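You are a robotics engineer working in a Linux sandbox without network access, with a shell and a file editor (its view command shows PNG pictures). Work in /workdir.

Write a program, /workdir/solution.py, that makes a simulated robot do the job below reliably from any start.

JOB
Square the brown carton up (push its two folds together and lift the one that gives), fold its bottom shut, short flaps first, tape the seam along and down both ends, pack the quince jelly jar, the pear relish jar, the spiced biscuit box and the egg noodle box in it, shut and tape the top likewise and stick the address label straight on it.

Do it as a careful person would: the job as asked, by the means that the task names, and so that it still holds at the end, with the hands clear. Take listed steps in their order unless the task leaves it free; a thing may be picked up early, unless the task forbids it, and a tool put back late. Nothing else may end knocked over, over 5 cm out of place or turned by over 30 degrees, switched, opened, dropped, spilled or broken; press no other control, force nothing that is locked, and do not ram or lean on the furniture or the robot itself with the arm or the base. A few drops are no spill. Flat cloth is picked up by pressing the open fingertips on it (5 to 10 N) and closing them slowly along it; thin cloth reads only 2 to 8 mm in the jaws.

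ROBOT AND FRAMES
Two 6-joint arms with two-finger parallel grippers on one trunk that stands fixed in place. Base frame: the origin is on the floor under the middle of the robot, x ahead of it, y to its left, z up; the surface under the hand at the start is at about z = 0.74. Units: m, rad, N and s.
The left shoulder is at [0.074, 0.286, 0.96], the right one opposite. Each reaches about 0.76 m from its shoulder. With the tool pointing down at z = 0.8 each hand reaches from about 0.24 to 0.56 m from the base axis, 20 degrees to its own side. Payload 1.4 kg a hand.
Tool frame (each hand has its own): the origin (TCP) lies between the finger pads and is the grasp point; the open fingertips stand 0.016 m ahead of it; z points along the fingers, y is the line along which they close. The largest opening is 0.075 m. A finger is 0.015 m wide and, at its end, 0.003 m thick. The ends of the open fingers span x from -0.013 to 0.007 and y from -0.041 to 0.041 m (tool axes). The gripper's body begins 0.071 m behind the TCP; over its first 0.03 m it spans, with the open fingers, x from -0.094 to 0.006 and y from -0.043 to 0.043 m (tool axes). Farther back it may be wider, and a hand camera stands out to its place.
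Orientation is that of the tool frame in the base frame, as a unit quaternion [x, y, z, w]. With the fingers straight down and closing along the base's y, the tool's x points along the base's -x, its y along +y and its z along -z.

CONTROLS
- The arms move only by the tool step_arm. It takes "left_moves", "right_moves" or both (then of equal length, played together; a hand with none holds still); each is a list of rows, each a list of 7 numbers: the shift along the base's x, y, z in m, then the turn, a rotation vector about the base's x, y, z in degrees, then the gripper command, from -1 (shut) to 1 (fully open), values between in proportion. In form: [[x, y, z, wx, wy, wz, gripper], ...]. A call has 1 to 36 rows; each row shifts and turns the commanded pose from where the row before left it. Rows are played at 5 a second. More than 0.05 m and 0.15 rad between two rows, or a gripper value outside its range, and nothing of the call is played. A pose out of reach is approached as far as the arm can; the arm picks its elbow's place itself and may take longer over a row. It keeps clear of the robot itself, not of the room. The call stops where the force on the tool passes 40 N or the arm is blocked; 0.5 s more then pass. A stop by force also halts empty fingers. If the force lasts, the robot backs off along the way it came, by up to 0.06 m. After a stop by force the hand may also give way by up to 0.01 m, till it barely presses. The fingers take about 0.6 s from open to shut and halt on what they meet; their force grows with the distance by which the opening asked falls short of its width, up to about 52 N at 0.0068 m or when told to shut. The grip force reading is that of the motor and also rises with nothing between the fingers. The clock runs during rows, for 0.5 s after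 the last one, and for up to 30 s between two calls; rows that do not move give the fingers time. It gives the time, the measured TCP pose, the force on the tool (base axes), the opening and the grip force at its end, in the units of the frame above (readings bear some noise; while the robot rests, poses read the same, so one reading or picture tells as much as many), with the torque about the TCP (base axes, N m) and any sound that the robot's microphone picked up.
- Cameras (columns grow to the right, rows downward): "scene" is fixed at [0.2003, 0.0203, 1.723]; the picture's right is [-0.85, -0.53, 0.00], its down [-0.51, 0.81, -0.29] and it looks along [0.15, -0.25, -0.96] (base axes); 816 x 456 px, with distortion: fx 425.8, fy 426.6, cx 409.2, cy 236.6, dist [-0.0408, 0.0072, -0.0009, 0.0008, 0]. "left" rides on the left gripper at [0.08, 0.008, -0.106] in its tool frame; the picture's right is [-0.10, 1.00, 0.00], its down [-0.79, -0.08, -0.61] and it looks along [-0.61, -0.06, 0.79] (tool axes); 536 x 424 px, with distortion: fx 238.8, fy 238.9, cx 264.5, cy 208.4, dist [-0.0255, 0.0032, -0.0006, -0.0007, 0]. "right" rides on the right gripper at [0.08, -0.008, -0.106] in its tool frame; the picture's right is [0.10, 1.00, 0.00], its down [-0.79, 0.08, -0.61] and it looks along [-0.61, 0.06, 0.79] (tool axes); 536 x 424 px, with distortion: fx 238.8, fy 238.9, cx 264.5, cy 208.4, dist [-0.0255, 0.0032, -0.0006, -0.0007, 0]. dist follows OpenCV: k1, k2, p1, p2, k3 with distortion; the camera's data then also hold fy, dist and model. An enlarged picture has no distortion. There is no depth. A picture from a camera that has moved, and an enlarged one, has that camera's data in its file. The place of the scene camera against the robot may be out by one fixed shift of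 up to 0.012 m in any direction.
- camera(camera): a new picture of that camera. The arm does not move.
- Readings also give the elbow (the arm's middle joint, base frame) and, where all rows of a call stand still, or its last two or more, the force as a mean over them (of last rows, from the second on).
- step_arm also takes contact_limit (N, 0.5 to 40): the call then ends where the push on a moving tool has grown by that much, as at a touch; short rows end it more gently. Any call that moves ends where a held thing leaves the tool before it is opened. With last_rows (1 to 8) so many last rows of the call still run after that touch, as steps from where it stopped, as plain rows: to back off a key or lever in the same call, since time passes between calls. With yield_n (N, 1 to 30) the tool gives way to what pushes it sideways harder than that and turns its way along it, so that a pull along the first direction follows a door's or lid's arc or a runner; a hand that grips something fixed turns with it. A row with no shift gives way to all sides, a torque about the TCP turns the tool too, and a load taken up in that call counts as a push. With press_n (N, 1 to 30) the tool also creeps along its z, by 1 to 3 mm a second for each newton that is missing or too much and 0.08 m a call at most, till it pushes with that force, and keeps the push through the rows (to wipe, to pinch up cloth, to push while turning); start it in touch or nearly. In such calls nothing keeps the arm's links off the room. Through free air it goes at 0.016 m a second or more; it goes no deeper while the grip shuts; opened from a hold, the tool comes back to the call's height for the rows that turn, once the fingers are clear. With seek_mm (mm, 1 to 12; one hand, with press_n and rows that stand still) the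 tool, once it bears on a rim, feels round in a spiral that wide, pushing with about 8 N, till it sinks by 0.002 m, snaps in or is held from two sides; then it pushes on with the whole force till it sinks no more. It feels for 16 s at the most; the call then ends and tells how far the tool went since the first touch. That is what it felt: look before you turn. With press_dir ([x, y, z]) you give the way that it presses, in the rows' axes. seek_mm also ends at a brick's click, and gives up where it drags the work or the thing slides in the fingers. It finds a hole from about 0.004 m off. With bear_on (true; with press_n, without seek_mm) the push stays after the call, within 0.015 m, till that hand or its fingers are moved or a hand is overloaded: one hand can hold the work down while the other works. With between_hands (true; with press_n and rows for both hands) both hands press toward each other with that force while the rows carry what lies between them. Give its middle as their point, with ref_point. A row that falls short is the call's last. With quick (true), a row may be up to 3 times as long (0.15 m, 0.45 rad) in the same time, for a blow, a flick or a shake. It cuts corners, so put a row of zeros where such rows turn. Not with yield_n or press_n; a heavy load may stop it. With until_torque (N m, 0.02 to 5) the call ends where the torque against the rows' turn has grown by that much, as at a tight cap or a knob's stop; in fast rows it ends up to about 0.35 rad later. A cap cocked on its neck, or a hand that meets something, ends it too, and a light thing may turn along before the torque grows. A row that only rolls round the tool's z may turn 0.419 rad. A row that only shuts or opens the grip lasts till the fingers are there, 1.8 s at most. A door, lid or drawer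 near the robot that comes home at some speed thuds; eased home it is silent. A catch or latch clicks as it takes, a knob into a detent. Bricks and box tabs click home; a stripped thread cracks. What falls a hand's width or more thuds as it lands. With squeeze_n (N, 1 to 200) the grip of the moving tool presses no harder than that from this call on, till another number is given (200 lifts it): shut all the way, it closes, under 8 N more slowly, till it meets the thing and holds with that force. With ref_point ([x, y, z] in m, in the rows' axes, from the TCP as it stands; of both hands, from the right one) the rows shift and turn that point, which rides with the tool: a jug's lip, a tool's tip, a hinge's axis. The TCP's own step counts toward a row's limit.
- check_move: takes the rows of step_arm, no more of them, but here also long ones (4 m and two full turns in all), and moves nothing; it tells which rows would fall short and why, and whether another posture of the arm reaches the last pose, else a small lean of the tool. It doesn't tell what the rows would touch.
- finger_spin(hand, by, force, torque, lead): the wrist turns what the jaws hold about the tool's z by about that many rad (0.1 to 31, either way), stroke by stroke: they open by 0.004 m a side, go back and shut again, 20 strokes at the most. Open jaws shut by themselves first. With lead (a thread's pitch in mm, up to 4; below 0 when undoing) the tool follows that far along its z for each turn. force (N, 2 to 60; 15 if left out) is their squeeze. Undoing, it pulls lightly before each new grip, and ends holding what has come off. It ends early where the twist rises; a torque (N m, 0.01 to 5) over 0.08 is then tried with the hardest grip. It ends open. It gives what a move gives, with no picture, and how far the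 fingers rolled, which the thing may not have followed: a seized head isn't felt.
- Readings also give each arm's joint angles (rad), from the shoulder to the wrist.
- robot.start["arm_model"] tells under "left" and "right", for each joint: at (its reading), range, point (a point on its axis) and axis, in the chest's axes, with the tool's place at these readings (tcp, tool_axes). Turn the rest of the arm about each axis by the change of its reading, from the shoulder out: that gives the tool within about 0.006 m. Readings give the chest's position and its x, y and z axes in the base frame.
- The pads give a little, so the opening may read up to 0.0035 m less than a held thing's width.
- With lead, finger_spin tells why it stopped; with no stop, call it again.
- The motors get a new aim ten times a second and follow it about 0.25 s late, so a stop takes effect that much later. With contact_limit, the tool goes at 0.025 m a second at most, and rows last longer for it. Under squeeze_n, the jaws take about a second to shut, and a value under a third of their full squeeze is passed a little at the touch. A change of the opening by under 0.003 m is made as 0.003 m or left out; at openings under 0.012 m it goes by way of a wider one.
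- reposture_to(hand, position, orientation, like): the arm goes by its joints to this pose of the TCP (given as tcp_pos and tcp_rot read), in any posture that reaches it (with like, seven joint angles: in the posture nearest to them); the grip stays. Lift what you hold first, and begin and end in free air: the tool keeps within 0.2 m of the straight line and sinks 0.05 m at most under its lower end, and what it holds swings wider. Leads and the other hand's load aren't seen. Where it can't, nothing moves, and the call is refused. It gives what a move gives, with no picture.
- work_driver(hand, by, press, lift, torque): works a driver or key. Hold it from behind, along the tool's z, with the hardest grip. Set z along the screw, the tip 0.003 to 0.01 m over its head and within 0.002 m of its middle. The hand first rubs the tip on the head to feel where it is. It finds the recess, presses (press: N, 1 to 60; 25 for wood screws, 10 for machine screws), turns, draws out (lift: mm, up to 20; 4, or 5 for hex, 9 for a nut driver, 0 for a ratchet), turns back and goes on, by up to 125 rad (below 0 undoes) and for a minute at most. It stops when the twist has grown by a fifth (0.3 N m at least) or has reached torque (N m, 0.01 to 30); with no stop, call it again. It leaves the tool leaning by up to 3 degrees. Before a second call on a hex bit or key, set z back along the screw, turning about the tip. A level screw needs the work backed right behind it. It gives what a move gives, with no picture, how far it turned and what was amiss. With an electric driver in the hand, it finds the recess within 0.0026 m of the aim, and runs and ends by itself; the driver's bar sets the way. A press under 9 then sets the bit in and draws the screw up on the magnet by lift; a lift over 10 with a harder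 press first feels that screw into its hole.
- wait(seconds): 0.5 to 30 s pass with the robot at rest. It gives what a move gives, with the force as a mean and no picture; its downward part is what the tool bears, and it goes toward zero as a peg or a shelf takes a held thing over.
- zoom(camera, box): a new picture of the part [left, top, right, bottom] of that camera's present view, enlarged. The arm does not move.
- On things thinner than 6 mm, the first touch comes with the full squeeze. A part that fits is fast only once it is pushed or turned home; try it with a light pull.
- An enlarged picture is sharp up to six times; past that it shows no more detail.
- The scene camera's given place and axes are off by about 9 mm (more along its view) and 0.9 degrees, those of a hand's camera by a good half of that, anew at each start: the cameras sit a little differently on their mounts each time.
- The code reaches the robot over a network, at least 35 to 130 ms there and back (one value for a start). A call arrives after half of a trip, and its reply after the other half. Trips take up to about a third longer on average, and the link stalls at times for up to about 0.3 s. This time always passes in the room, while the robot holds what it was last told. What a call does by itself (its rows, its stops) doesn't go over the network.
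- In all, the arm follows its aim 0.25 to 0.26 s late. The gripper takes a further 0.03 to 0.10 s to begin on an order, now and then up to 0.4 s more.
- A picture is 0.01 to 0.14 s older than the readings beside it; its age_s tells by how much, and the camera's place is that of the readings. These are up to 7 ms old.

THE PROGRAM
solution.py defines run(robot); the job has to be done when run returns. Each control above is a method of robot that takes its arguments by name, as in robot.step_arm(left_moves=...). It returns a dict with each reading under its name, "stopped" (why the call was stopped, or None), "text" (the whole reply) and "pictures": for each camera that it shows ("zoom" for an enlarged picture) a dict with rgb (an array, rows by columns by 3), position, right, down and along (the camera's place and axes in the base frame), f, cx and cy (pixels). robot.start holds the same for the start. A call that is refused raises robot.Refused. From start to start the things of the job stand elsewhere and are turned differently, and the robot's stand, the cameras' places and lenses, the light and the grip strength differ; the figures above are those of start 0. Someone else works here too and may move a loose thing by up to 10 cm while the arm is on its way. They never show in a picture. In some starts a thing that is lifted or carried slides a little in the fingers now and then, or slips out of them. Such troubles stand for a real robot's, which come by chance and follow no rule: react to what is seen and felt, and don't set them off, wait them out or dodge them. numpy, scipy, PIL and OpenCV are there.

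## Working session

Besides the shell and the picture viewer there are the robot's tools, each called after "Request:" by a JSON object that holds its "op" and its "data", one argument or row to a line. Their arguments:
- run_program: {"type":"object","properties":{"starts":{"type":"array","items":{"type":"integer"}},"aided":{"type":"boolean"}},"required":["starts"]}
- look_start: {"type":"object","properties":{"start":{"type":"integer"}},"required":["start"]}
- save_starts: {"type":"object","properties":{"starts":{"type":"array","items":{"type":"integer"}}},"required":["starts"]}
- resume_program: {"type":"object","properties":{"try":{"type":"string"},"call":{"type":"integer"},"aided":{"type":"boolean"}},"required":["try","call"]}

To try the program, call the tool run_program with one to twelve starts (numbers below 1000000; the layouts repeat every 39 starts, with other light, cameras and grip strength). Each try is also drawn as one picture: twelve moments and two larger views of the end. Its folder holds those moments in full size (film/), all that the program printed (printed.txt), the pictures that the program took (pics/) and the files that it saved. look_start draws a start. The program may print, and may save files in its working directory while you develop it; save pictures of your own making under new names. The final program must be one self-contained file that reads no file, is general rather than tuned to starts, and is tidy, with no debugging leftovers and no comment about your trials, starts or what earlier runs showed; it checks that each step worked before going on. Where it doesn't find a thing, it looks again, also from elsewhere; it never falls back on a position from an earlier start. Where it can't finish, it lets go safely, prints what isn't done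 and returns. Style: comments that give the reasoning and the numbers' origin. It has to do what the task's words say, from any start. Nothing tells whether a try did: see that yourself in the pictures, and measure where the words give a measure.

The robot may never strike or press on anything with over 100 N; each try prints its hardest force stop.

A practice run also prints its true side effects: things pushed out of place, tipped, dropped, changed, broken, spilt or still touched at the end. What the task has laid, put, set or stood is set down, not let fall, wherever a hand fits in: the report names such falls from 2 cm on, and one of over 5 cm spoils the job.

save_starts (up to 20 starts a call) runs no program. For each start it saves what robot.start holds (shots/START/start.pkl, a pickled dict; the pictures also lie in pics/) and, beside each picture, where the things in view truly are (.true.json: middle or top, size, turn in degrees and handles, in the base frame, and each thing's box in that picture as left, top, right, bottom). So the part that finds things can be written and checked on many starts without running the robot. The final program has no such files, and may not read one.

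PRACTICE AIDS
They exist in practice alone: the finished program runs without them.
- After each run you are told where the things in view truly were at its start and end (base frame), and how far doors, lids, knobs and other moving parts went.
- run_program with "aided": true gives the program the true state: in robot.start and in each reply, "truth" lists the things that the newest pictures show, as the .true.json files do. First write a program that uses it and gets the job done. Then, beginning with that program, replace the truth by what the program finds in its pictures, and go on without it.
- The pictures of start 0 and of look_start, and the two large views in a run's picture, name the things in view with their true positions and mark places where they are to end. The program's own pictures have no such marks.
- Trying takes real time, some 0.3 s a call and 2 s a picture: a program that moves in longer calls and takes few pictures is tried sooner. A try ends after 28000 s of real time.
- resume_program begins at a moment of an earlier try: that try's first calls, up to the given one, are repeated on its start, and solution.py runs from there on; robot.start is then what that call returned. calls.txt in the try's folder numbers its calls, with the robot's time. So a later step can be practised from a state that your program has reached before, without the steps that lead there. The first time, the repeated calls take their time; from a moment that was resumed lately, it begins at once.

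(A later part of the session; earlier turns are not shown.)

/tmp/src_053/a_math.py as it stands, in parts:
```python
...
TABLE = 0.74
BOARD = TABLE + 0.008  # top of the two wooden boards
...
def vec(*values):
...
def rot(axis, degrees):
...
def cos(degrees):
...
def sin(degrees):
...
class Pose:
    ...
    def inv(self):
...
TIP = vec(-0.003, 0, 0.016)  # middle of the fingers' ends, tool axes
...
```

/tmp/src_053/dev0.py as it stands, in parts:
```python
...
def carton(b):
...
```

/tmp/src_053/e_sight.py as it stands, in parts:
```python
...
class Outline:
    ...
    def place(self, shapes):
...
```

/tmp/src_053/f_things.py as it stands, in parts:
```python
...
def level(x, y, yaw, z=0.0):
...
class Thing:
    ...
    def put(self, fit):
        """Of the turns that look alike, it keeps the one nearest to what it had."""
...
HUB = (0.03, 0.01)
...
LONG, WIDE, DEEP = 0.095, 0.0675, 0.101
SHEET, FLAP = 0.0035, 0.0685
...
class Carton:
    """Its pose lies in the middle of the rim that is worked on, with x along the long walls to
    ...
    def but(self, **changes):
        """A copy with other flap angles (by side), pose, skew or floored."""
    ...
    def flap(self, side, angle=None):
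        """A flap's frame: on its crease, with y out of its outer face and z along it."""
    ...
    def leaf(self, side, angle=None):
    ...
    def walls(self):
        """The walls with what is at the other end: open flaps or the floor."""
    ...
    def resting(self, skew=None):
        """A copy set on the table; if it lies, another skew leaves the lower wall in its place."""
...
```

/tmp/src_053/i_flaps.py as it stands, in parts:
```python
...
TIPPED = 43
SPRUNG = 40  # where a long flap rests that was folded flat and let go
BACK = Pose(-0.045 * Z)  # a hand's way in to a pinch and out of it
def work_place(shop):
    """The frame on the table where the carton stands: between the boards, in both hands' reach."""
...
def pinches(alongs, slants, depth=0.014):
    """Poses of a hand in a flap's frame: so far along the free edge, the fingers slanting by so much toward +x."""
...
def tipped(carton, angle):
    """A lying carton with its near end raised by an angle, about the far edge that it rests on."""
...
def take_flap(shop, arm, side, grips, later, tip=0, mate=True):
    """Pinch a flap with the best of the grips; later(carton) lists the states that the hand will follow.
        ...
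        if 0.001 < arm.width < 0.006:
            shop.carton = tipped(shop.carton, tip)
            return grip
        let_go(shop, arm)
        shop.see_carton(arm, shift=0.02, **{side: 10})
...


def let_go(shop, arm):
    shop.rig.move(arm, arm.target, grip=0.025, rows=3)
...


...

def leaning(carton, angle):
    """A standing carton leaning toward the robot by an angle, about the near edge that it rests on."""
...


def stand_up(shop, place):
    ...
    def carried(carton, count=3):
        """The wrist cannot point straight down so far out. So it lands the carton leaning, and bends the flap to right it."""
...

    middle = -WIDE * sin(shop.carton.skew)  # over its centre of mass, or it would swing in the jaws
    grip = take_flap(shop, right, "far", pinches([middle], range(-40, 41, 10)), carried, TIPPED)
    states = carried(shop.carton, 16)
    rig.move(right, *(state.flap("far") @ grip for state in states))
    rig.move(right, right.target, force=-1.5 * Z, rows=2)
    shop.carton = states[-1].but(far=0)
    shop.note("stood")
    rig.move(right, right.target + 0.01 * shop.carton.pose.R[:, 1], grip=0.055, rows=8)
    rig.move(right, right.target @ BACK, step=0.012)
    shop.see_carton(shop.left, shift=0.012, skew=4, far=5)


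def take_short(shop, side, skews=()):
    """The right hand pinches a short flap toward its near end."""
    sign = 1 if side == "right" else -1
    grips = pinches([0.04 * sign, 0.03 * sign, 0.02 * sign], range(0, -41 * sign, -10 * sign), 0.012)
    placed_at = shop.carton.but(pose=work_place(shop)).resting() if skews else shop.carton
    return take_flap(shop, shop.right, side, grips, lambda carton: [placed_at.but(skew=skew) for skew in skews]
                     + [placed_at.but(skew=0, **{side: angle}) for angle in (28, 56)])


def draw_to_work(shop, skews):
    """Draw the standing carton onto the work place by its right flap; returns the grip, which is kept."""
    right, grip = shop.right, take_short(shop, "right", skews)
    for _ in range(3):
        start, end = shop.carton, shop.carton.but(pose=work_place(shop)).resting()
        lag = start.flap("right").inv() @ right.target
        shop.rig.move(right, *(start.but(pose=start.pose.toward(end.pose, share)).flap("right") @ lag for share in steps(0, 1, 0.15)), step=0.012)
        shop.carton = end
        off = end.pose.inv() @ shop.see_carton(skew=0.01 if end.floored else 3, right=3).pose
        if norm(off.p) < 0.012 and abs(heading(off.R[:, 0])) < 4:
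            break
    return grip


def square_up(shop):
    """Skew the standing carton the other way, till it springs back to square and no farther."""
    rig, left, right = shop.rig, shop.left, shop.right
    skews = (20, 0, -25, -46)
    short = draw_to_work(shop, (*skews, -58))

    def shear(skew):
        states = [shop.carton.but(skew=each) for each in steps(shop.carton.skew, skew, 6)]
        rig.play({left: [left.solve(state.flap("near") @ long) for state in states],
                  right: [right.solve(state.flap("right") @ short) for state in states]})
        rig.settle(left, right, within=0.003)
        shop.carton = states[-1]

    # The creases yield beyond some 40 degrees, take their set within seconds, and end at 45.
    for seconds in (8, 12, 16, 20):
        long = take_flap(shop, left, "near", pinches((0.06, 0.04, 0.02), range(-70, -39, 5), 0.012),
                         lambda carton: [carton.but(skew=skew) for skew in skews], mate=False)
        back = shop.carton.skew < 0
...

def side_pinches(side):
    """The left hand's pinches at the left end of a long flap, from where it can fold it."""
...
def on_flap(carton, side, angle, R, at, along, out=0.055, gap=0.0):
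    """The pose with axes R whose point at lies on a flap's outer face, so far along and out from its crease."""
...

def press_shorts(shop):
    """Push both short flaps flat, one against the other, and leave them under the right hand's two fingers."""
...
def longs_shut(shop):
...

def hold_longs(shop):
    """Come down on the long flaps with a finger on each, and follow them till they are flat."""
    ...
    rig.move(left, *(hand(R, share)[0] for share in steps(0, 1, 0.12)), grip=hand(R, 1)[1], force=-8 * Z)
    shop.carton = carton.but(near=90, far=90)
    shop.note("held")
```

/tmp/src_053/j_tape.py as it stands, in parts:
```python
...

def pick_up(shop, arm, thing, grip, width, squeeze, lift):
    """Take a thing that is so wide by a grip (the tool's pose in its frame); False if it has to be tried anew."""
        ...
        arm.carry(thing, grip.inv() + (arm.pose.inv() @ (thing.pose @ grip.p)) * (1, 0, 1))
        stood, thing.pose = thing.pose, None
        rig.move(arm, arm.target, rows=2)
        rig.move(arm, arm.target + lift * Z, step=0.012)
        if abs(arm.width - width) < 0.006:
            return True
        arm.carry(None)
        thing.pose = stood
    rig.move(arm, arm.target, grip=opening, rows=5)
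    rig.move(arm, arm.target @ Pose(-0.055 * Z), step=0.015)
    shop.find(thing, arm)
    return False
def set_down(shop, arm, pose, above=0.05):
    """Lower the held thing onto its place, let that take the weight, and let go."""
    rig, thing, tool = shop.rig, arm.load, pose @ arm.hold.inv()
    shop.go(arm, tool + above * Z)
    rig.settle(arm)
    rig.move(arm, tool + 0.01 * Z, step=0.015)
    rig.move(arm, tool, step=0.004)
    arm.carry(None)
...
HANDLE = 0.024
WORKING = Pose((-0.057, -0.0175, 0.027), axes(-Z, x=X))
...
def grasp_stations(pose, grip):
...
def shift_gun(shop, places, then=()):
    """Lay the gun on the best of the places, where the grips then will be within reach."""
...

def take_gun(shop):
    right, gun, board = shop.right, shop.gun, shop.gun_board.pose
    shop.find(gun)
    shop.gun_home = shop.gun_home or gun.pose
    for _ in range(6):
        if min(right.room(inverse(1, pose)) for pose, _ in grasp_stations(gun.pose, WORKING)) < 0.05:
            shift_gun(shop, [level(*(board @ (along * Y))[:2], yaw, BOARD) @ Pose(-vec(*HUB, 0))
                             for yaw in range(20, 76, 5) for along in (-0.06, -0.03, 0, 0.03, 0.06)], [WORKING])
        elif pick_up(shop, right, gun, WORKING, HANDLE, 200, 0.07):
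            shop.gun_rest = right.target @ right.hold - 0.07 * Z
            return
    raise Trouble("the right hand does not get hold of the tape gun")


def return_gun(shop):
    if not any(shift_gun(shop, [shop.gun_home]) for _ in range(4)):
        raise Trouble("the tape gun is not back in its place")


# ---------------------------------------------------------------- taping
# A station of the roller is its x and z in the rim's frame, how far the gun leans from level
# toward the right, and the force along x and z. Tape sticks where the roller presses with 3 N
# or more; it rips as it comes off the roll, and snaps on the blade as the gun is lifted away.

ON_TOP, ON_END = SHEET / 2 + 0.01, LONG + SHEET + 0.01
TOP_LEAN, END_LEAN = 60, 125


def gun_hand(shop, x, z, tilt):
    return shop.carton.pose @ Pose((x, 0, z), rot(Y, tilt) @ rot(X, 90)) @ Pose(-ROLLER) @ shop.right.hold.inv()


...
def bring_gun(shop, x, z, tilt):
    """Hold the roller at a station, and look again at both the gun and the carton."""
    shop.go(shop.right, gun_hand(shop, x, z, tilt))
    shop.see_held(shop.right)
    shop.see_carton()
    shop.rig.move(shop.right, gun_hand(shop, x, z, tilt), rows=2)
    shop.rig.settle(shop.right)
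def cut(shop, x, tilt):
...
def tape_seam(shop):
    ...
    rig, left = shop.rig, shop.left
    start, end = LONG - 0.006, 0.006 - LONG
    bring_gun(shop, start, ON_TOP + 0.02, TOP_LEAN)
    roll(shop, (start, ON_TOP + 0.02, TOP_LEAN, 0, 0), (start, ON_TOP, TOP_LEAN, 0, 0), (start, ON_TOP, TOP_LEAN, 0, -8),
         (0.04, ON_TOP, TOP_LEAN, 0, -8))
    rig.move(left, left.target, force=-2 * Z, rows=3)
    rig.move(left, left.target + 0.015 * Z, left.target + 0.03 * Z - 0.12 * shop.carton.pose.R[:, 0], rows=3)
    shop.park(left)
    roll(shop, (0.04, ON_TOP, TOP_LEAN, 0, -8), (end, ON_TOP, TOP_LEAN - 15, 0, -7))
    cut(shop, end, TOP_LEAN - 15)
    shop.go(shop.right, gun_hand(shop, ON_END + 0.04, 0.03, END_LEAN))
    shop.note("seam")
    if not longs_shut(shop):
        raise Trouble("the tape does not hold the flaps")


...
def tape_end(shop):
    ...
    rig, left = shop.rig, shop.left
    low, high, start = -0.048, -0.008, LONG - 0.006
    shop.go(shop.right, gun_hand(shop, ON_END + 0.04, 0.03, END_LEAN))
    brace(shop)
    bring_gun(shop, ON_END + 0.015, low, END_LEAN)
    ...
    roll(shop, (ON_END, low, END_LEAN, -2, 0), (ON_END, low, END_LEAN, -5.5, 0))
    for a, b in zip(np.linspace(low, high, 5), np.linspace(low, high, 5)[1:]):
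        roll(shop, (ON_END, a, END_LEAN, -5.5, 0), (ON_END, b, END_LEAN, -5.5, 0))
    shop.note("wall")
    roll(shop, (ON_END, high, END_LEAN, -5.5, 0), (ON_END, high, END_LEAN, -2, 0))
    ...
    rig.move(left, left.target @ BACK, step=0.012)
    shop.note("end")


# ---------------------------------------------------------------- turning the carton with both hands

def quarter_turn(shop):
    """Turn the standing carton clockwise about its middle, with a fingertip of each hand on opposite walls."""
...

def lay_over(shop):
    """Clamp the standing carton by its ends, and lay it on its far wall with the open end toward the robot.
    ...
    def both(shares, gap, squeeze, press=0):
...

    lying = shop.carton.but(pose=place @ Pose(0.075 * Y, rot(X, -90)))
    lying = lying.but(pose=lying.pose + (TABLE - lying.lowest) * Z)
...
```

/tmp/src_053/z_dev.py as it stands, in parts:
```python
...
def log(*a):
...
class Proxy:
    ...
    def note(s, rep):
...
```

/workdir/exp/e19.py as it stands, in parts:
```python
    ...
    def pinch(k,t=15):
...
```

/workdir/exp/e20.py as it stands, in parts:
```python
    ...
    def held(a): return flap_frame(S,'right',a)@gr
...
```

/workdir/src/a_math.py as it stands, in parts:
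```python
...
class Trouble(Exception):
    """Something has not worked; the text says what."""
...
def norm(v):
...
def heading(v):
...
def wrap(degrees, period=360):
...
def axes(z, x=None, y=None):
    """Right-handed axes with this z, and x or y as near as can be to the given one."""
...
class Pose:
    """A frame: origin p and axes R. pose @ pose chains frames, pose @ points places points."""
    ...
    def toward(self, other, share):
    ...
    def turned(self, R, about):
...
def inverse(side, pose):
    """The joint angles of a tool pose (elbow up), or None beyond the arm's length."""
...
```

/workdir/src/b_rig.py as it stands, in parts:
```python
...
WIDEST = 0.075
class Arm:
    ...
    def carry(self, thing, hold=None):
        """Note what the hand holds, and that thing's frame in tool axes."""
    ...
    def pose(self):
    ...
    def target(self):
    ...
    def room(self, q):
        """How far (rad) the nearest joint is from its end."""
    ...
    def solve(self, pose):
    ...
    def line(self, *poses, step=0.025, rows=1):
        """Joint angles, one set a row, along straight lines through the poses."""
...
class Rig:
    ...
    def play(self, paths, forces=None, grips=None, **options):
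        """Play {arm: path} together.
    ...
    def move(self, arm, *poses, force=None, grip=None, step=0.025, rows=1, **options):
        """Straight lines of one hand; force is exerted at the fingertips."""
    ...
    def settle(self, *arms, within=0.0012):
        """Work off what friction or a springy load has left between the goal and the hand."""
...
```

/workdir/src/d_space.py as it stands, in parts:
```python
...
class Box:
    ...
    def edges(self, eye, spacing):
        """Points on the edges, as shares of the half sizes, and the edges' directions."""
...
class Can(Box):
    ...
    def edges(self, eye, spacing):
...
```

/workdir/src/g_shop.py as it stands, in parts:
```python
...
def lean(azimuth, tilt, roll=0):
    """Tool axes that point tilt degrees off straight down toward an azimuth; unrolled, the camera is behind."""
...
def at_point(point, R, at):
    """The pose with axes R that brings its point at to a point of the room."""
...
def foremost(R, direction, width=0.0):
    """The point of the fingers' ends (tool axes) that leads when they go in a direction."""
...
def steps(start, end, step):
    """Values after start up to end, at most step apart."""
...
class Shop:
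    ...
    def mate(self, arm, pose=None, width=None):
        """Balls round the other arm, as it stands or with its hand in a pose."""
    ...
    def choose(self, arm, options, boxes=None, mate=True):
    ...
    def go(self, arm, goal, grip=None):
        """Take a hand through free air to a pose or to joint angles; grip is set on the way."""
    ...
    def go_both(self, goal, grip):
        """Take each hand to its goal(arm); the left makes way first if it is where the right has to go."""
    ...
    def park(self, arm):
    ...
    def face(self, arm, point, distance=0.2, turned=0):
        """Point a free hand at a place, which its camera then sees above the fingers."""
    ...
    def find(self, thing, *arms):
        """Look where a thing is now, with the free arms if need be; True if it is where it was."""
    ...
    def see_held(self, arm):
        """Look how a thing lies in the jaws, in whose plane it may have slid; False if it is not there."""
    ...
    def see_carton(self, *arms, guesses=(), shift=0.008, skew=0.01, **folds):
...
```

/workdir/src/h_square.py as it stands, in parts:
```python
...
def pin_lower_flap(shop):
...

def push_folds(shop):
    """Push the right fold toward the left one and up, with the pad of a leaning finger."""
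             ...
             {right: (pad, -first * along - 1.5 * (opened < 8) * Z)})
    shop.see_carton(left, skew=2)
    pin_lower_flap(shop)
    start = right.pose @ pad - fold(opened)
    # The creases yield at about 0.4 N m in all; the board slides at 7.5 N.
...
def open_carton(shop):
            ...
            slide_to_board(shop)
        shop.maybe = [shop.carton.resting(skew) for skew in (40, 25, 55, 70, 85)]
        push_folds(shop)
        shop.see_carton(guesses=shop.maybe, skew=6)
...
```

```bash
cd /workdir; python3 - <<'E'
exec(open('/workdir/tools/ed.py').read())
sub('h_square.py','''        shop.maybe = [shop.carton.resting(skew) for skew in (40, 25, 55, 70, 85)]
        push_folds(shop)''','''        push_folds(shop)''')
sub('h_square.py','''    shop.see_carton(left, skew=2)
    pin_lower_flap(shop)''','''    shop.see_carton(left, skew=2)
    shop.maybe = [shop.carton.resting(skew) for skew in (40, 25, 55, 70, 85)]
    pin_lower_flap(shop)''')
F='i_flaps.py'
sub(F,'''            shop.carton = tipped(shop.carton, tip)
            return grip
''','''            shop.carton, arm.pinch = tipped(shop.carton, tip), (side, grip)
            return grip
''')
cut(F,'def let_go','def leaning','''def let_go(shop, arm, opening=0.025):
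    arm.pinch = None
    shop.rig.move(arm, arm.target, grip=opening, rows=3)
    shop.rig.move(arm, arm.target @ BACK, step=0.012)


def swing(shop, arm, angle, press=3):
    """Turn the pinched flap about its crease, pressing down so that the light carton stays put."""
    side, grip = arm.pinch
    angles = steps(shop.carton.folds[side], angle, 7)
    shop.rig.move(arm, *(shop.carton.flap(side, each) @ grip for each in angles), force=-press * Z)
    shop.carton = shop.carton.but(**{side: angle})


''')
sub(F,'''    middle = -WIDE * sin(shop.carton.skew)  # over its centre of mass, or it would swing in the jaws
    grip = take_flap(shop, right, "far", pinches([middle], range(-40, 41, 10)), carried, TIPPED)
    states = carried(shop.carton, 16)
    rig.move(right, *(state.flap("far") @ grip for state in states))
    rig.move(right, right.target, force=-1.5 * Z, rows=2)
    shop.carton = states[-1].but(far=0)
    shop.note("stood")
    rig.move(right, right.target + 0.01 * shop.carton.pose.R[:, 1], grip=0.055, rows=8)
    rig.move(right, right.target @ BACK, step=0.012)
    shop.see_carton(shop.left, shift=0.012, skew=4, far=5)
''','''    if not shop.carton.lying:
        return
    shop.maybe = [shop.carton.but(pose=place).resting(), shop.carton]
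    middle = -WIDE * sin(shop.carton.skew)  # over its centre of mass, or it would swing in the jaws
    grip = take_flap(shop, right, "far", pinches([middle], range(-40, 41, 10)), carried, TIPPED)
    rig.move(right, *(state.flap("far") @ grip for state in carried(shop.carton, 16)))
    rig.move(right, right.target, force=-1.5 * Z, rows=2)
    shop.carton = shop.maybe[0]
    shop.note("stood")
    rig.move(right, right.target + 0.01 * shop.carton.pose.R[:, 1], grip=0.055, rows=8)
    let_go(shop, right, 0.055)
    if shop.see_carton(shop.left, guesses=shop.maybe, shift=0.012, skew=4, far=5).lying:
        raise Trouble("the carton does not stand")
''')
cut(F,'def take_short','def side_pinches','''def take_short(shop, side, skews=()):
    """The right hand pinches a short flap toward its near end, so that it can then bend it and skew the carton."""
    sign = 1 if side == "right" else -1
    grips = pinches([0.04 * sign, 0.03 * sign, 0.02 * sign], range(0, -41 * sign, -10 * sign), 0.012)
    placed_at = shop.carton.but(pose=work_place(shop)).resting() if skews else shop.carton
    return take_flap(shop, shop.right, side, grips, lambda carton: [placed_at.but(skew=skew) for skew in skews]
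                     + [placed_at.but(skew=0, **{side: angle}) for angle in (28, 56)])


def at_work(shop):
    off = work_place(shop).inv() @ shop.carton.pose
    return norm(off.p[:2]) < 0.012 and abs(heading(off.R[:, 0])) < 4


def draw_to_work(shop, skews=(0,)):
    """Draw the standing carton onto the work place by its right flap, which the hand then still holds."""
    right = shop.right
    take_short(shop, "right", skews)
    for _ in range(3):
        if at_work(shop):
            break
        start, end = shop.carton, shop.carton.but(pose=work_place(shop)).resting()
        shop.maybe = [start.but(pose=start.pose.toward(end.pose, share)) for share in (1, 0.5, 0)]
        lag = start.flap("right").inv() @ right.target
        shop.rig.move(right, *(start.but(pose=start.pose.toward(end.pose, share)).flap("right") @ lag
                               for share in steps(0, 1, 0.15)), step=0.012)
        shop.see_carton(guesses=[end], skew=0.01 if end.floored else 3, right=3)


def square_up(shop):
    """Skew the standing carton the other way, till it springs back to square and no farther."""
    rig, left, right = shop.rig, shop.left, shop.right
    skews = (20, 0, -25, -46)
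    draw_to_work(shop, (*skews, -58))
    shop.maybe = [shop.carton.but(skew=skew) for skew in (0, 20, 40, -20)]

    def shear(skew):
        states = [shop.carton.but(skew=each) for each in steps(shop.carton.skew, skew, 6)]
        rig.play({arm: [arm.solve(state.flap(arm.pinch[0]) @ arm.pinch[1]) for state in states] for arm in rig.arms})
        rig.settle(left, right, within=0.003)
        shop.carton = states[-1]

    # The creases yield beyond some 40 degrees, take their set within seconds, and end at 45.
    for seconds in (8, 12, 16, 20):
        if abs(shop.carton.skew) < 3:
            break
        take_flap(shop, left, "near", pinches((0.06, 0.04, 0.02), range(-70, -39, 5), 0.012),
                  lambda carton: [carton.but(skew=skew) for skew in skews], mate=False)
        back = shop.carton.skew < 0
        shear(45 if back else -45)
        rig.move(right, right.target.turned(rot(Z, 0 if back else 12), right.target.p), rows=3)
        shop.note("over")
        rig.robot.wait(seconds=1 if back else seconds)
        shear(0)
        left.pinch = None
        rig.move(left, left.target, grip=0.04, rows=4)
        rig.move(left, left.target + 0.04 * Z, step=0.015)
        shop.park(left)
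        shop.see_carton(left, skew=5)
    if abs(shop.carton.skew) > 6:
        raise Trouble("the carton does not stay square")


def start_folds(shop):
    """Bend the short flaps in between the long ones. Pushed from upright, they would catch on their edges."""
    right = shop.right
    if not right.pinch and not at_work(shop):
        draw_to_work(shop)
    for side in ("right", "left"):
        shop.maybe = [shop.carton, shop.carton.but(**{side: 25})]
        if shop.carton.folds[side] < 12:
            if not right.pinch:
                take_short(shop, side)
            swing(shop, right, 56, 4)
            shop.note("prefold")
            swing(shop, right, 26, 2)
        if right.pinch:
            let_go(shop, right)
        if shop.see_carton(skew=2, **{side: 10}).folds[side] < 10:
            raise Trouble(f"the {side} flap does not stay bent")


''')
cut(F,'def press_shorts','def hold_longs','''def over_far_half(carton):
    """The right hand's axes on the flaps: leaning away from the robot, it leaves the near flap room to pass."""
    return carton.pose.R @ axes(vec(0, sin(24), -cos(24)), x=-Y)


def press_shorts(shop):
    """Push both short flaps flat, one against the other, and leave them under the right hand's two fingers."""
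    rig, left, right = shop.rig, shop.left, shop.right
    outer = vec(-0.001, -0.038, TIP[2])

    def by_right(angle, gap=0.0):
        # On its way the fingertip slips some 4 mm toward the crease, so it is aimed that much beyond its place.
        return on_flap(shop.carton, "right", angle, over_far_half(shop.carton), outer, -0.02, 0.061, gap)

    def by_left(angle, gap=0.0, key=None):
        azimuth, tilt, roll, along = key or chosen
        R = lean(heading(shop.carton.pose.R[:, 0]) + azimuth, tilt, roll)
        return on_flap(shop.carton, "left", angle, R, foremost(R, -shop.carton.flap("left", angle).R[:, 1]), along, 0.045, gap)

    for _ in range(4):
        longs = [shop.carton.leaf(side) for side in ("near", "far")]
        keys = itertools.product((-10, 0, 10, 20), (40, 50, 60, 70), (-30, 0, 30), (-0.03, -0.015, 0))
        chosen = shop.choose(left, [(key, [(by_left(angle, gap, key), 0, *longs) for angle, gap in ((25, 0.015), (55, 0), (92, 0))])
                                    for key in keys], mate=[shop.mate(left, by_right(90), WIDEST)])
        shop.go(right, by_right(shop.carton.folds["right"], 0.015), grip=WIDEST)
        shop.go(left, by_left(shop.carton.folds["left"], 0.015), grip=0)
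        if not shop.carton_moved(left=5, right=5):
            break
    paths, forces = {}, {}
    for arm, side, by, at, late in ((left, "left", by_left, TIP, 92), (right, "right", by_right, outer, 72)):
        rest = shop.carton.folds[side]
        angles = np.interp(steps(-0.2, 1, 0.06), (0, 0.45, 0.8, 1), (rest - 5, 58, late, 92))
        paths[arm] = [arm.solve(by(angle)) for angle in angles]
        forces[arm] = [(at, -np.interp(angle - rest, (0, 30), (0, 2.5)) * shop.carton.flap(side, angle).R[:, 1]) for angle in angles]
    rig.play(paths, forces)
    shop.note("shorts")
    rig.play({right: [right.goal], left: left.line(left.target + 0.02 * Z, rows=3)}, {right: (TIP, -4.5 * Z)})
    rig.move(left, left.target + 0.03 * Z - 0.07 * shop.carton.pose.R[:, 0])
    rig.settle(right)
    shop.carton = shop.carton.but(left=90, right=90)
    # Each finger overlaps its flap by 11 mm; a flap that is 5 degrees short of flat bars the long ones.
    off = shop.see_carton(skew=2, left=10, right=10).pose.inv() @ right.tip
    log('OFF', off.round(4))
    if abs(off[0]) > 0.007 or off[2] > 0.007:
        raise Trouble("the short flaps are not flat")


def fold_long(shop, side):
    """Fold a long flap nearly flat by its left end, which the left hand then still holds."""
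    left, rest = shop.left, shop.carton.folds[side]
    take_flap(shop, left, side, side_pinches(side), lambda carton: [carton.but(**{side: angle}) for angle in (40, 75)])
    swing(shop, left, max(rest, 36))
    shop.note("part")
    if norm(left.pose.p - left.target.p) > 0.012:
        swing(shop, left, rest, 0)
        let_go(shop, left)
        raise Trouble(f"a short flap bars the {side} one")
    swing(shop, left, 75)
    shop.note("folded")


def fold_shut(shop):
    """Fold both long flaps over the short ones, which they then lock down even where they spring back."""
    rig, left, right = shop.rig, shop.left, shop.right
    if shop.carton.folds["far"] > 20:
        return
    shop.maybe = [shop.carton.but(left=short, right=short, near=near, far=far)
                  for short, near, far in ((SPRUNG, 0, 0), (25, 0, 0), (88, SPRUNG, 0), (88, SPRUNG, SPRUNG), (88, 65, 65))]
    if shop.carton.folds["near"] < 20:
        press_shorts(shop)
    fold_long(shop, "near")
    # The right hand changes from the short flaps to the near one, which now holds them down.
    R = over_far_half(shop.carton)
    nearly, flat = (on_flap(shop.carton, "near", angle, R, foremost(R, -Z), -0.05, 0.045) for angle in (73, 90))
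    if right.force:
        rig.move(right, right.target + 0.05 * Z, step=0.02)
        rig.move(right, nearly + 0.03 * Z, grip=0)
    else:
        shop.go(right, nearly + 0.03 * Z, grip=0)
    rig.move(right, nearly, force=-2 * Z, step=0.01)
    let_go(shop, left, 0.012)
    rig.move(right, flat, force=-8 * Z, rows=4)
    shop.carton = shop.carton.but(near=90)
    shop.see_carton(near=5)
    fold_long(shop, "far")
    swing(shop, left, 45, 1)
    let_go(shop, left)
    shop.see_carton(far=10)
    hold_longs(shop)


def sprung_states(carton):
    """The carton with its long flaps flat, and as they may rise when they are not held."""
    return [carton.but(left=90, right=90, near=near, far=far) for near, far in ((90, 90), (70, 70), (45, 45), (90, 50), (50, 90))]


def check_flat(shop, holder):
    shop.see_carton(guesses=sprung_states(shop.carton), near=3, far=3)
    if min(shop.carton.folds.values()) < 80:
        raise Trouble(f"{holder} does not hold the long flaps flat")
    shop.carton = sprung_states(shop.carton)[0]


''')
sub(F,'''    shop.carton = carton.but(near=90, far=90)
    shop.note("held")''','''    shop.carton = carton.but(near=90, far=90)
    if shop.right.force:
        rig.move(shop.right, shop.right.target @ Pose(-0.08 * Z), step=0.02)
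    shop.note("held")
    check_flat(shop, "the left hand")''')

F='j_tape.py'
sub(F,'''        stood, thing.pose = thing.pose, None
        rig.move(arm, arm.target, rows=2)
        rig.move(arm, arm.target + lift * Z, step=0.012)
        if abs(arm.width - width) < 0.006:
            return True
        arm.carry(None)
        thing.pose = stood
''','''        arm.source, arm.girth, thing.pose = thing.pose, arm.width, None
        rig.move(arm, arm.target, rows=2)
        rig.move(arm, arm.target + lift * Z, step=0.012)
        check_load(arm)
        return True
''')
sub(F,'''def pick_up(shop''','''def lost_load(arm):
    return arm.load and abs(arm.width - arm.girth) > 0.006


def check_load(arm):
    if lost_load(arm):
        raise Trouble(f"{arm.load.name} has slipped")


def pick_up(shop''')
sub(F,'''    shop.go(arm, tool + above * Z)
    rig.settle(arm)
''','''    shop.go(arm, tool + above * Z)
    check_load(arm)
    rig.settle(arm)
''')
sub(F,'''    arm.carry(None)
    rig.play({arm: [arm.goal] * 3})
    thing.pose, arm.grip = pose, arm.width - 0.004
''','''    arm.carry(None)
    thing.pose, thing.floor = pose, pose.p[2]
    rig.play({arm: [arm.goal] * 3})
    arm.grip = arm.width - 0.004
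''')
cut(F,'def take_gun','# ---------------------------------------------------------------- taping','''def take_gun(shop):
    right, gun, board = shop.right, shop.gun, shop.gun_board.pose
    if right.load:
        return
    shop.find(gun, right)
    shop.gun_home = shop.gun_home or gun.pose
    for _ in range(6):
        if gun.floor < BOARD or min(right.room(inverse(1, pose)) for pose, _ in grasp_stations(gun.pose, WORKING)) < 0.05:
            shift_gun(shop, [level(*(board @ (along * Y))[:2], yaw, BOARD) @ Pose(-vec(*HUB, 0))
                             for yaw in range(20, 76, 5) for along in (-0.06, -0.03, 0, 0.03, 0.06)], [WORKING])
        elif pick_up(shop, right, gun, WORKING, HANDLE, 200, 0.07):
            return
    raise Trouble("the right hand does not get hold of the tape gun")


def lay_gun_down(shop):
    if shop.right.load:
        set_down(shop, shop.right, shop.right.source)


def return_gun(shop):
    for _ in range(4):
        shop.find(shop.gun, shop.right)
        off = shop.gun_home.inv() @ shop.gun.pose
        if norm(off.p) < 0.02 and abs(heading(off.R[:, 0])) < 12:
            return
        shift_gun(shop, [shop.gun_home])
    raise Trouble("the tape gun is not back in its place")


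''')
sub(F,'''    shop.see_held(shop.right)
    shop.see_carton()
''','''    check_load(shop.right)
    shop.see_held(shop.right)
    shop.see_carton()
''')
sub(F,'''    start, end = LONG - 0.006, 0.006 - LONG
    bring_gun(''','''    start, end = LONG - 0.006, 0.006 - LONG
    shop.maybe = sprung_states(shop.carton)
    take_gun(shop)
    if not left.force:
        hold_longs(shop)
    bring_gun(''')
sub(F,'''    roll(shop, (0.04, ON_TOP, TOP_LEAN, 0, -8), (end, ON_TOP, TOP_LEAN - 15, 0, -7))
''','''    taped = roll(shop, (0.04, ON_TOP, TOP_LEAN, 0, -8), (end, ON_TOP, TOP_LEAN - 15, 0, -7))
''')
sub(F,'''    if not longs_shut(shop):
        raise Trouble("the tape does not hold the flaps")
''','''    if not taped:
        raise Trouble("no tape came off along the seam")
    shop.face(left, shop.carton.pose @ (-LONG / 2 * X), 0.16)
    check_flat(shop, "the tape")
''')
sub(F,'''    low, high, start = -0.048, -0.008, LONG - 0.006
''','''    low, high, start = -0.048, -0.008, LONG - 0.006
    take_gun(shop)
''')
sub(F,'''    for a, b in zip(np.linspace(low, high, 5), np.linspace(low, high, 5)[1:]):
        roll(shop, (ON_END, a, END_LEAN, -5.5, 0), (ON_END, b, END_LEAN, -5.5, 0))
''','''    taped = [roll(shop, (ON_END, a, END_LEAN, -5.5, 0), (ON_END, b, END_LEAN, -5.5, 0))
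             for a, b in itertools.pairwise(np.linspace(low, high, 5))]
''')
sub(F,'''    shop.note("end")
''','''    shop.note("end")
    if sum(taped) < 2:
        raise Trouble("the tape has not stuck to the end wall")
''')
cut(F,'def quarter_turn','def lay_over','''def choose_both(shop, options, stations):
    """The best option for each hand, where stations(arm, option) lists their stations side by side."""
    left, right = shop.rig.arms
    keys = {right: shop.choose(right, [(key, stations(right, key)) for key in options(right)], mate=False)}
    mates = [shop.mate(left, pose, width) for pose, width, *_ in stations(right, keys[right])]
    return keys | {left: shop.choose(left, [(key, stations(left, key)) for key in options(left)], mate=mates)}


def quarter_turn(shop, goal):
    """Turn the standing carton clockwise to a heading, with a fingertip of each hand on opposite walls."""
    rig, end = shop.rig, level(*work_place(shop).p[:2], goal, shop.carton.pose.p[2])
    deep, wide = (LONG, WIDE) if goal % 180 else (WIDE, LONG)

    def to_go():
        return wrap(heading(shop.carton.pose.R[:, 0]) - goal)

    def state(share):
        return shop.carton.but(pose=shop.carton.pose.toward(end, share))

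    def hand(arm, key, share, gap=0.0):
        frame = state(share).pose @ Pose(R=rot(Z, -90 - goal))
        R = rot(Z, (to_go() * (1 - share) - 90) * key[1]) @ key[0]
        point = frame @ vec(arm.side * (deep + SHEET + gap), arm.side * (0.018 - wide), -0.016)
        return at_point(point, R, foremost(R, -arm.side * frame.R[:, 0]))

    def options(arm):
        return [(lean(arm.side * azimuth, tilt, roll), follows) for azimuth in range(0, 121, 30)
                for tilt in ((30, 45, 60) if arm is shop.left else (2, 8, 15, 25))
                for roll in range(-180, 180, 30) for follows in (0, 0.5, 1)]

    for _ in range(5):
        if to_go() < 8:
            return
        shop.maybe = [state(share) for share in (1, 0.67, 0.33, 0)]
        states = [(share, gap, state(share).shapes) for share, gap in ((0, 0), (1, 0), (0.33, 0), (0.67, 0), (0, 0.015))]
        keys = choose_both(shop, options, lambda arm, key: [(hand(arm, key, share, gap), 0, *shapes) for share, gap, shapes in states])
        shop.go_both(lambda arm: hand(arm, keys[arm], 0, 0.015), 0)
        if shop.carton_moved():
            continue
        rig.settle(*rig.arms)
        rig.play({arm: arm.line(hand(arm, keys[arm], 0), rows=4) + [arm.solve(hand(arm, keys[arm], share)) for share in steps(0, 1, 0.05)]
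                  for arm in rig.arms})
        rig.settle(*rig.arms, within=0.002)
        rig.play({arm: arm.line(hand(arm, keys[arm], 1, 0.015), hand(arm, keys[arm], 1, 0.02) + 0.05 * Z, step=0.015) for arm in rig.arms})
        shop.see_carton(guesses=shop.maybe, shift=0.012)
    raise Trouble("the carton does not turn")


def turn_endwise(shop):
    quarter_turn(shop, 180)


def turn_round(shop):
    quarter_turn(shop, 90)
    shop.carton = shop.carton.but(pose=shop.carton.pose @ Pose(R=rot(Z, 180)))


''')
cut(F,'    lying = shop.carton.but(pose=place @ Pose(0.075',None,'''    def options(arm):
        # At these slants the inner finger stays 1 cm or more off the near wall.
        return [(rot(X, raised) @ axes(-arm.side * X * cos(slant) - Z * sin(slant), x=sign * Y), follows)
                for slant, raised in ((30, 55), (30, 70), (38, 60), (38, 75), (45, 70), (45, 85)) for sign in (1, -1) for follows in (55, 70)]

    if shop.carton.floored:
        return
    lying = shop.carton.but(pose=place @ Pose(0.075 * Y, rot(X, -90)))
    lying = lying.but(pose=lying.pose + (TABLE - lying.lowest) * Z)
    shop.maybe = [Carton(lying.pose @ Pose(-DEEP * Z, rot(X, 180)), -lying.skew, floored=True), shop.carton]
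    shares = np.linspace(0, 1, 21)
    for _ in range(4):
        frames = {share: state(share).pose for share in shares}
        states = [(share, gap, state(share).shapes) for share, gap in ((0, 0.02), (1, 0.02), *((share, 0) for share in shares[::5]))]
        keys = choose_both(shop, options, lambda arm, key: [(hand(arm, key, share, gap), WIDEST, *shapes) for share, gap, shapes in states])
        shop.go_both(lambda arm: hand(arm, keys[arm], 0, 0.02), WIDEST)
        if not shop.carton_moved():
            break
    rig.settle(*rig.arms)
    for gap in (0.005, 0):
        both([0] * 3, gap, 0)
    both([0] * 4, 0, 6)
    shop.note("clamped")
    for k in range(1, 21, 4):  # in stages, for the carton to follow
        both(shares[k:k + 4], 0, 6)
    both([1] * 3, 0, 6, 1.5)
    shop.note("laid")
    both([1] * 3, 0, 0)
    both([1] * 3, 0.02, 0)
    shop.carton = shop.maybe[0]
    shop.park(shop.left)
    if not shop.see_carton(shop.right, guesses=shop.maybe, shift=0.012).floored:
        raise Trouble("the carton has not gone over")
''')
E
grep -h "ROLL\|SOUND" runs/053_start16/log.txt | sed -E 's/<[^>]*>//' | cut -c1-130 | head -48
```

```text
[300 486s]    SOUND rip, rip 
[300 486s] ROLL [ 0.04   0.012 60.     0.    -8.   ] [ 0.042 -0.006  0.004] [  1.2   2.9 -10.3]
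[304 499s]    SOUND rip, rip, rip 
[304 499s] ROLL [-0.089  0.012 45.     0.    -7.   ] [-0.091 -0.005  0.003] [ 0.9  1.8 -6.5]
[305 501s] ROLL [-0.089  0.032 45.     0.     0.   ] [-0.091 -0.001  0.036] [ 1.8  2.5 -3. ]
[306 503s]    SOUND snap 
[330 531s] ROLL [  0.108  -0.048 125.     -2.      0.   ] [ 0.106 -0.001 -0.045] [-2.   0.1 -0.9]
[332 532s]    SOUND rip 
[332 532s] ROLL [  0.108  -0.048 125.     -5.5     0.   ] [ 0.107 -0.    -0.046] [-5.4 -0.1 -0.5]
[333 534s] ROLL [  0.108  -0.038 125.     -5.5     0.   ] [ 0.106 -0.001 -0.04 ] [-4.7 -0.9  0.6]
[334 535s] ROLL [  0.108  -0.028 125.     -5.5     0.   ] [ 0.106 -0.    -0.031] [-4.3 -1.2  1. ]
[335 536s]    SOUND rip 
[335 536s] ROLL [  0.108  -0.018 125.     -5.5     0.   ] [ 0.105 -0.001 -0.022] [-4.3 -1.4  1.1]
[336 537s] ROLL [  0.108  -0.008 125.     -5.5     0.   ] [ 0.104 -0.001 -0.011] [-4.  -1.6  1.5]
[338 539s] ROLL [  0.108  -0.008 125.     -2.      0.   ] [ 0.103 -0.001 -0.009] [-0.5 -1.5  1.1]
[340 544s] ROLL [ 0.089  0.026 60.     0.     0.   ] [0.083 0.004 0.026] [ 2.1  2.3 -3.4]
[343 547s]    SOUND rip, rip 
[343 547s] ROLL [ 0.05   0.012 60.     0.    -7.   ] [0.049 0.003 0.009] [ 0.6 -0.2 -8.1]
[344 549s] ROLL [ 0.05   0.032 60.     0.     0.   ] [0.045 0.003 0.032] [ 2.3  3.3 -4.4]
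[345 551s]    SOUND snap 
[431 674s] ROLL [  0.108  -0.048 125.     -2.      0.   ] [ 0.106 -0.001 -0.044] [-2.   0.5 -0.7]
[433 676s]    SOUND rip 
[433 676s] ROLL [  0.108  -0.048 125.     -5.5     0.   ] [ 0.107 -0.001 -0.045] [-5.6  0.3 -0.6]
[434 678s] ROLL [  0.108  -0.038 125.     -5.5     0.   ] [ 0.106 -0.002 -0.039] [-5.2 -0.1  0.1]
[435 679s] ROLL [  0.108  -0.028 125.     -5.5     0.   ] [ 0.104 -0.001 -0.029] [-4.5 -0.8  0.8]
[436 680s]    SOUND rip 
[436 680s] ROLL [  0.108  -0.018 125.     -5.5     0.   ] [ 0.103 -0.002 -0.019] [-4.2 -1.1  1.1]
[437 681s]    SOUND rip 
[437 681s] ROLL [  0.108  -0.008 125.     -5.5     0.   ] [ 0.096 -0.001 -0.002] [-3.3 -1.7  0.2]
[439 682s] ROLL [  0.108  -0.008 125.     -2.      0.   ] [ 0.094 -0.003 -0.001] [ 0.4 -1.7  0.5]
[441 687s] ROLL [ 0.089  0.026 60.     0.     0.   ] [0.084 0.005 0.032] [ 2.4  4.4 -4.8]
[444 691s]    SOUND rip 
[444 691s] ROLL [ 0.05   0.012 60.     0.    -7.   ] [ 0.05  -0.004  0.002] [ 1.4  2.4 -9.4]
[445 693s] ROLL [ 0.05   0.032 60.     0.     0.   ] [0.045 0.004 0.036] [ 2.2  3.5 -4.2]
[446 695s]    SOUND snap 
```

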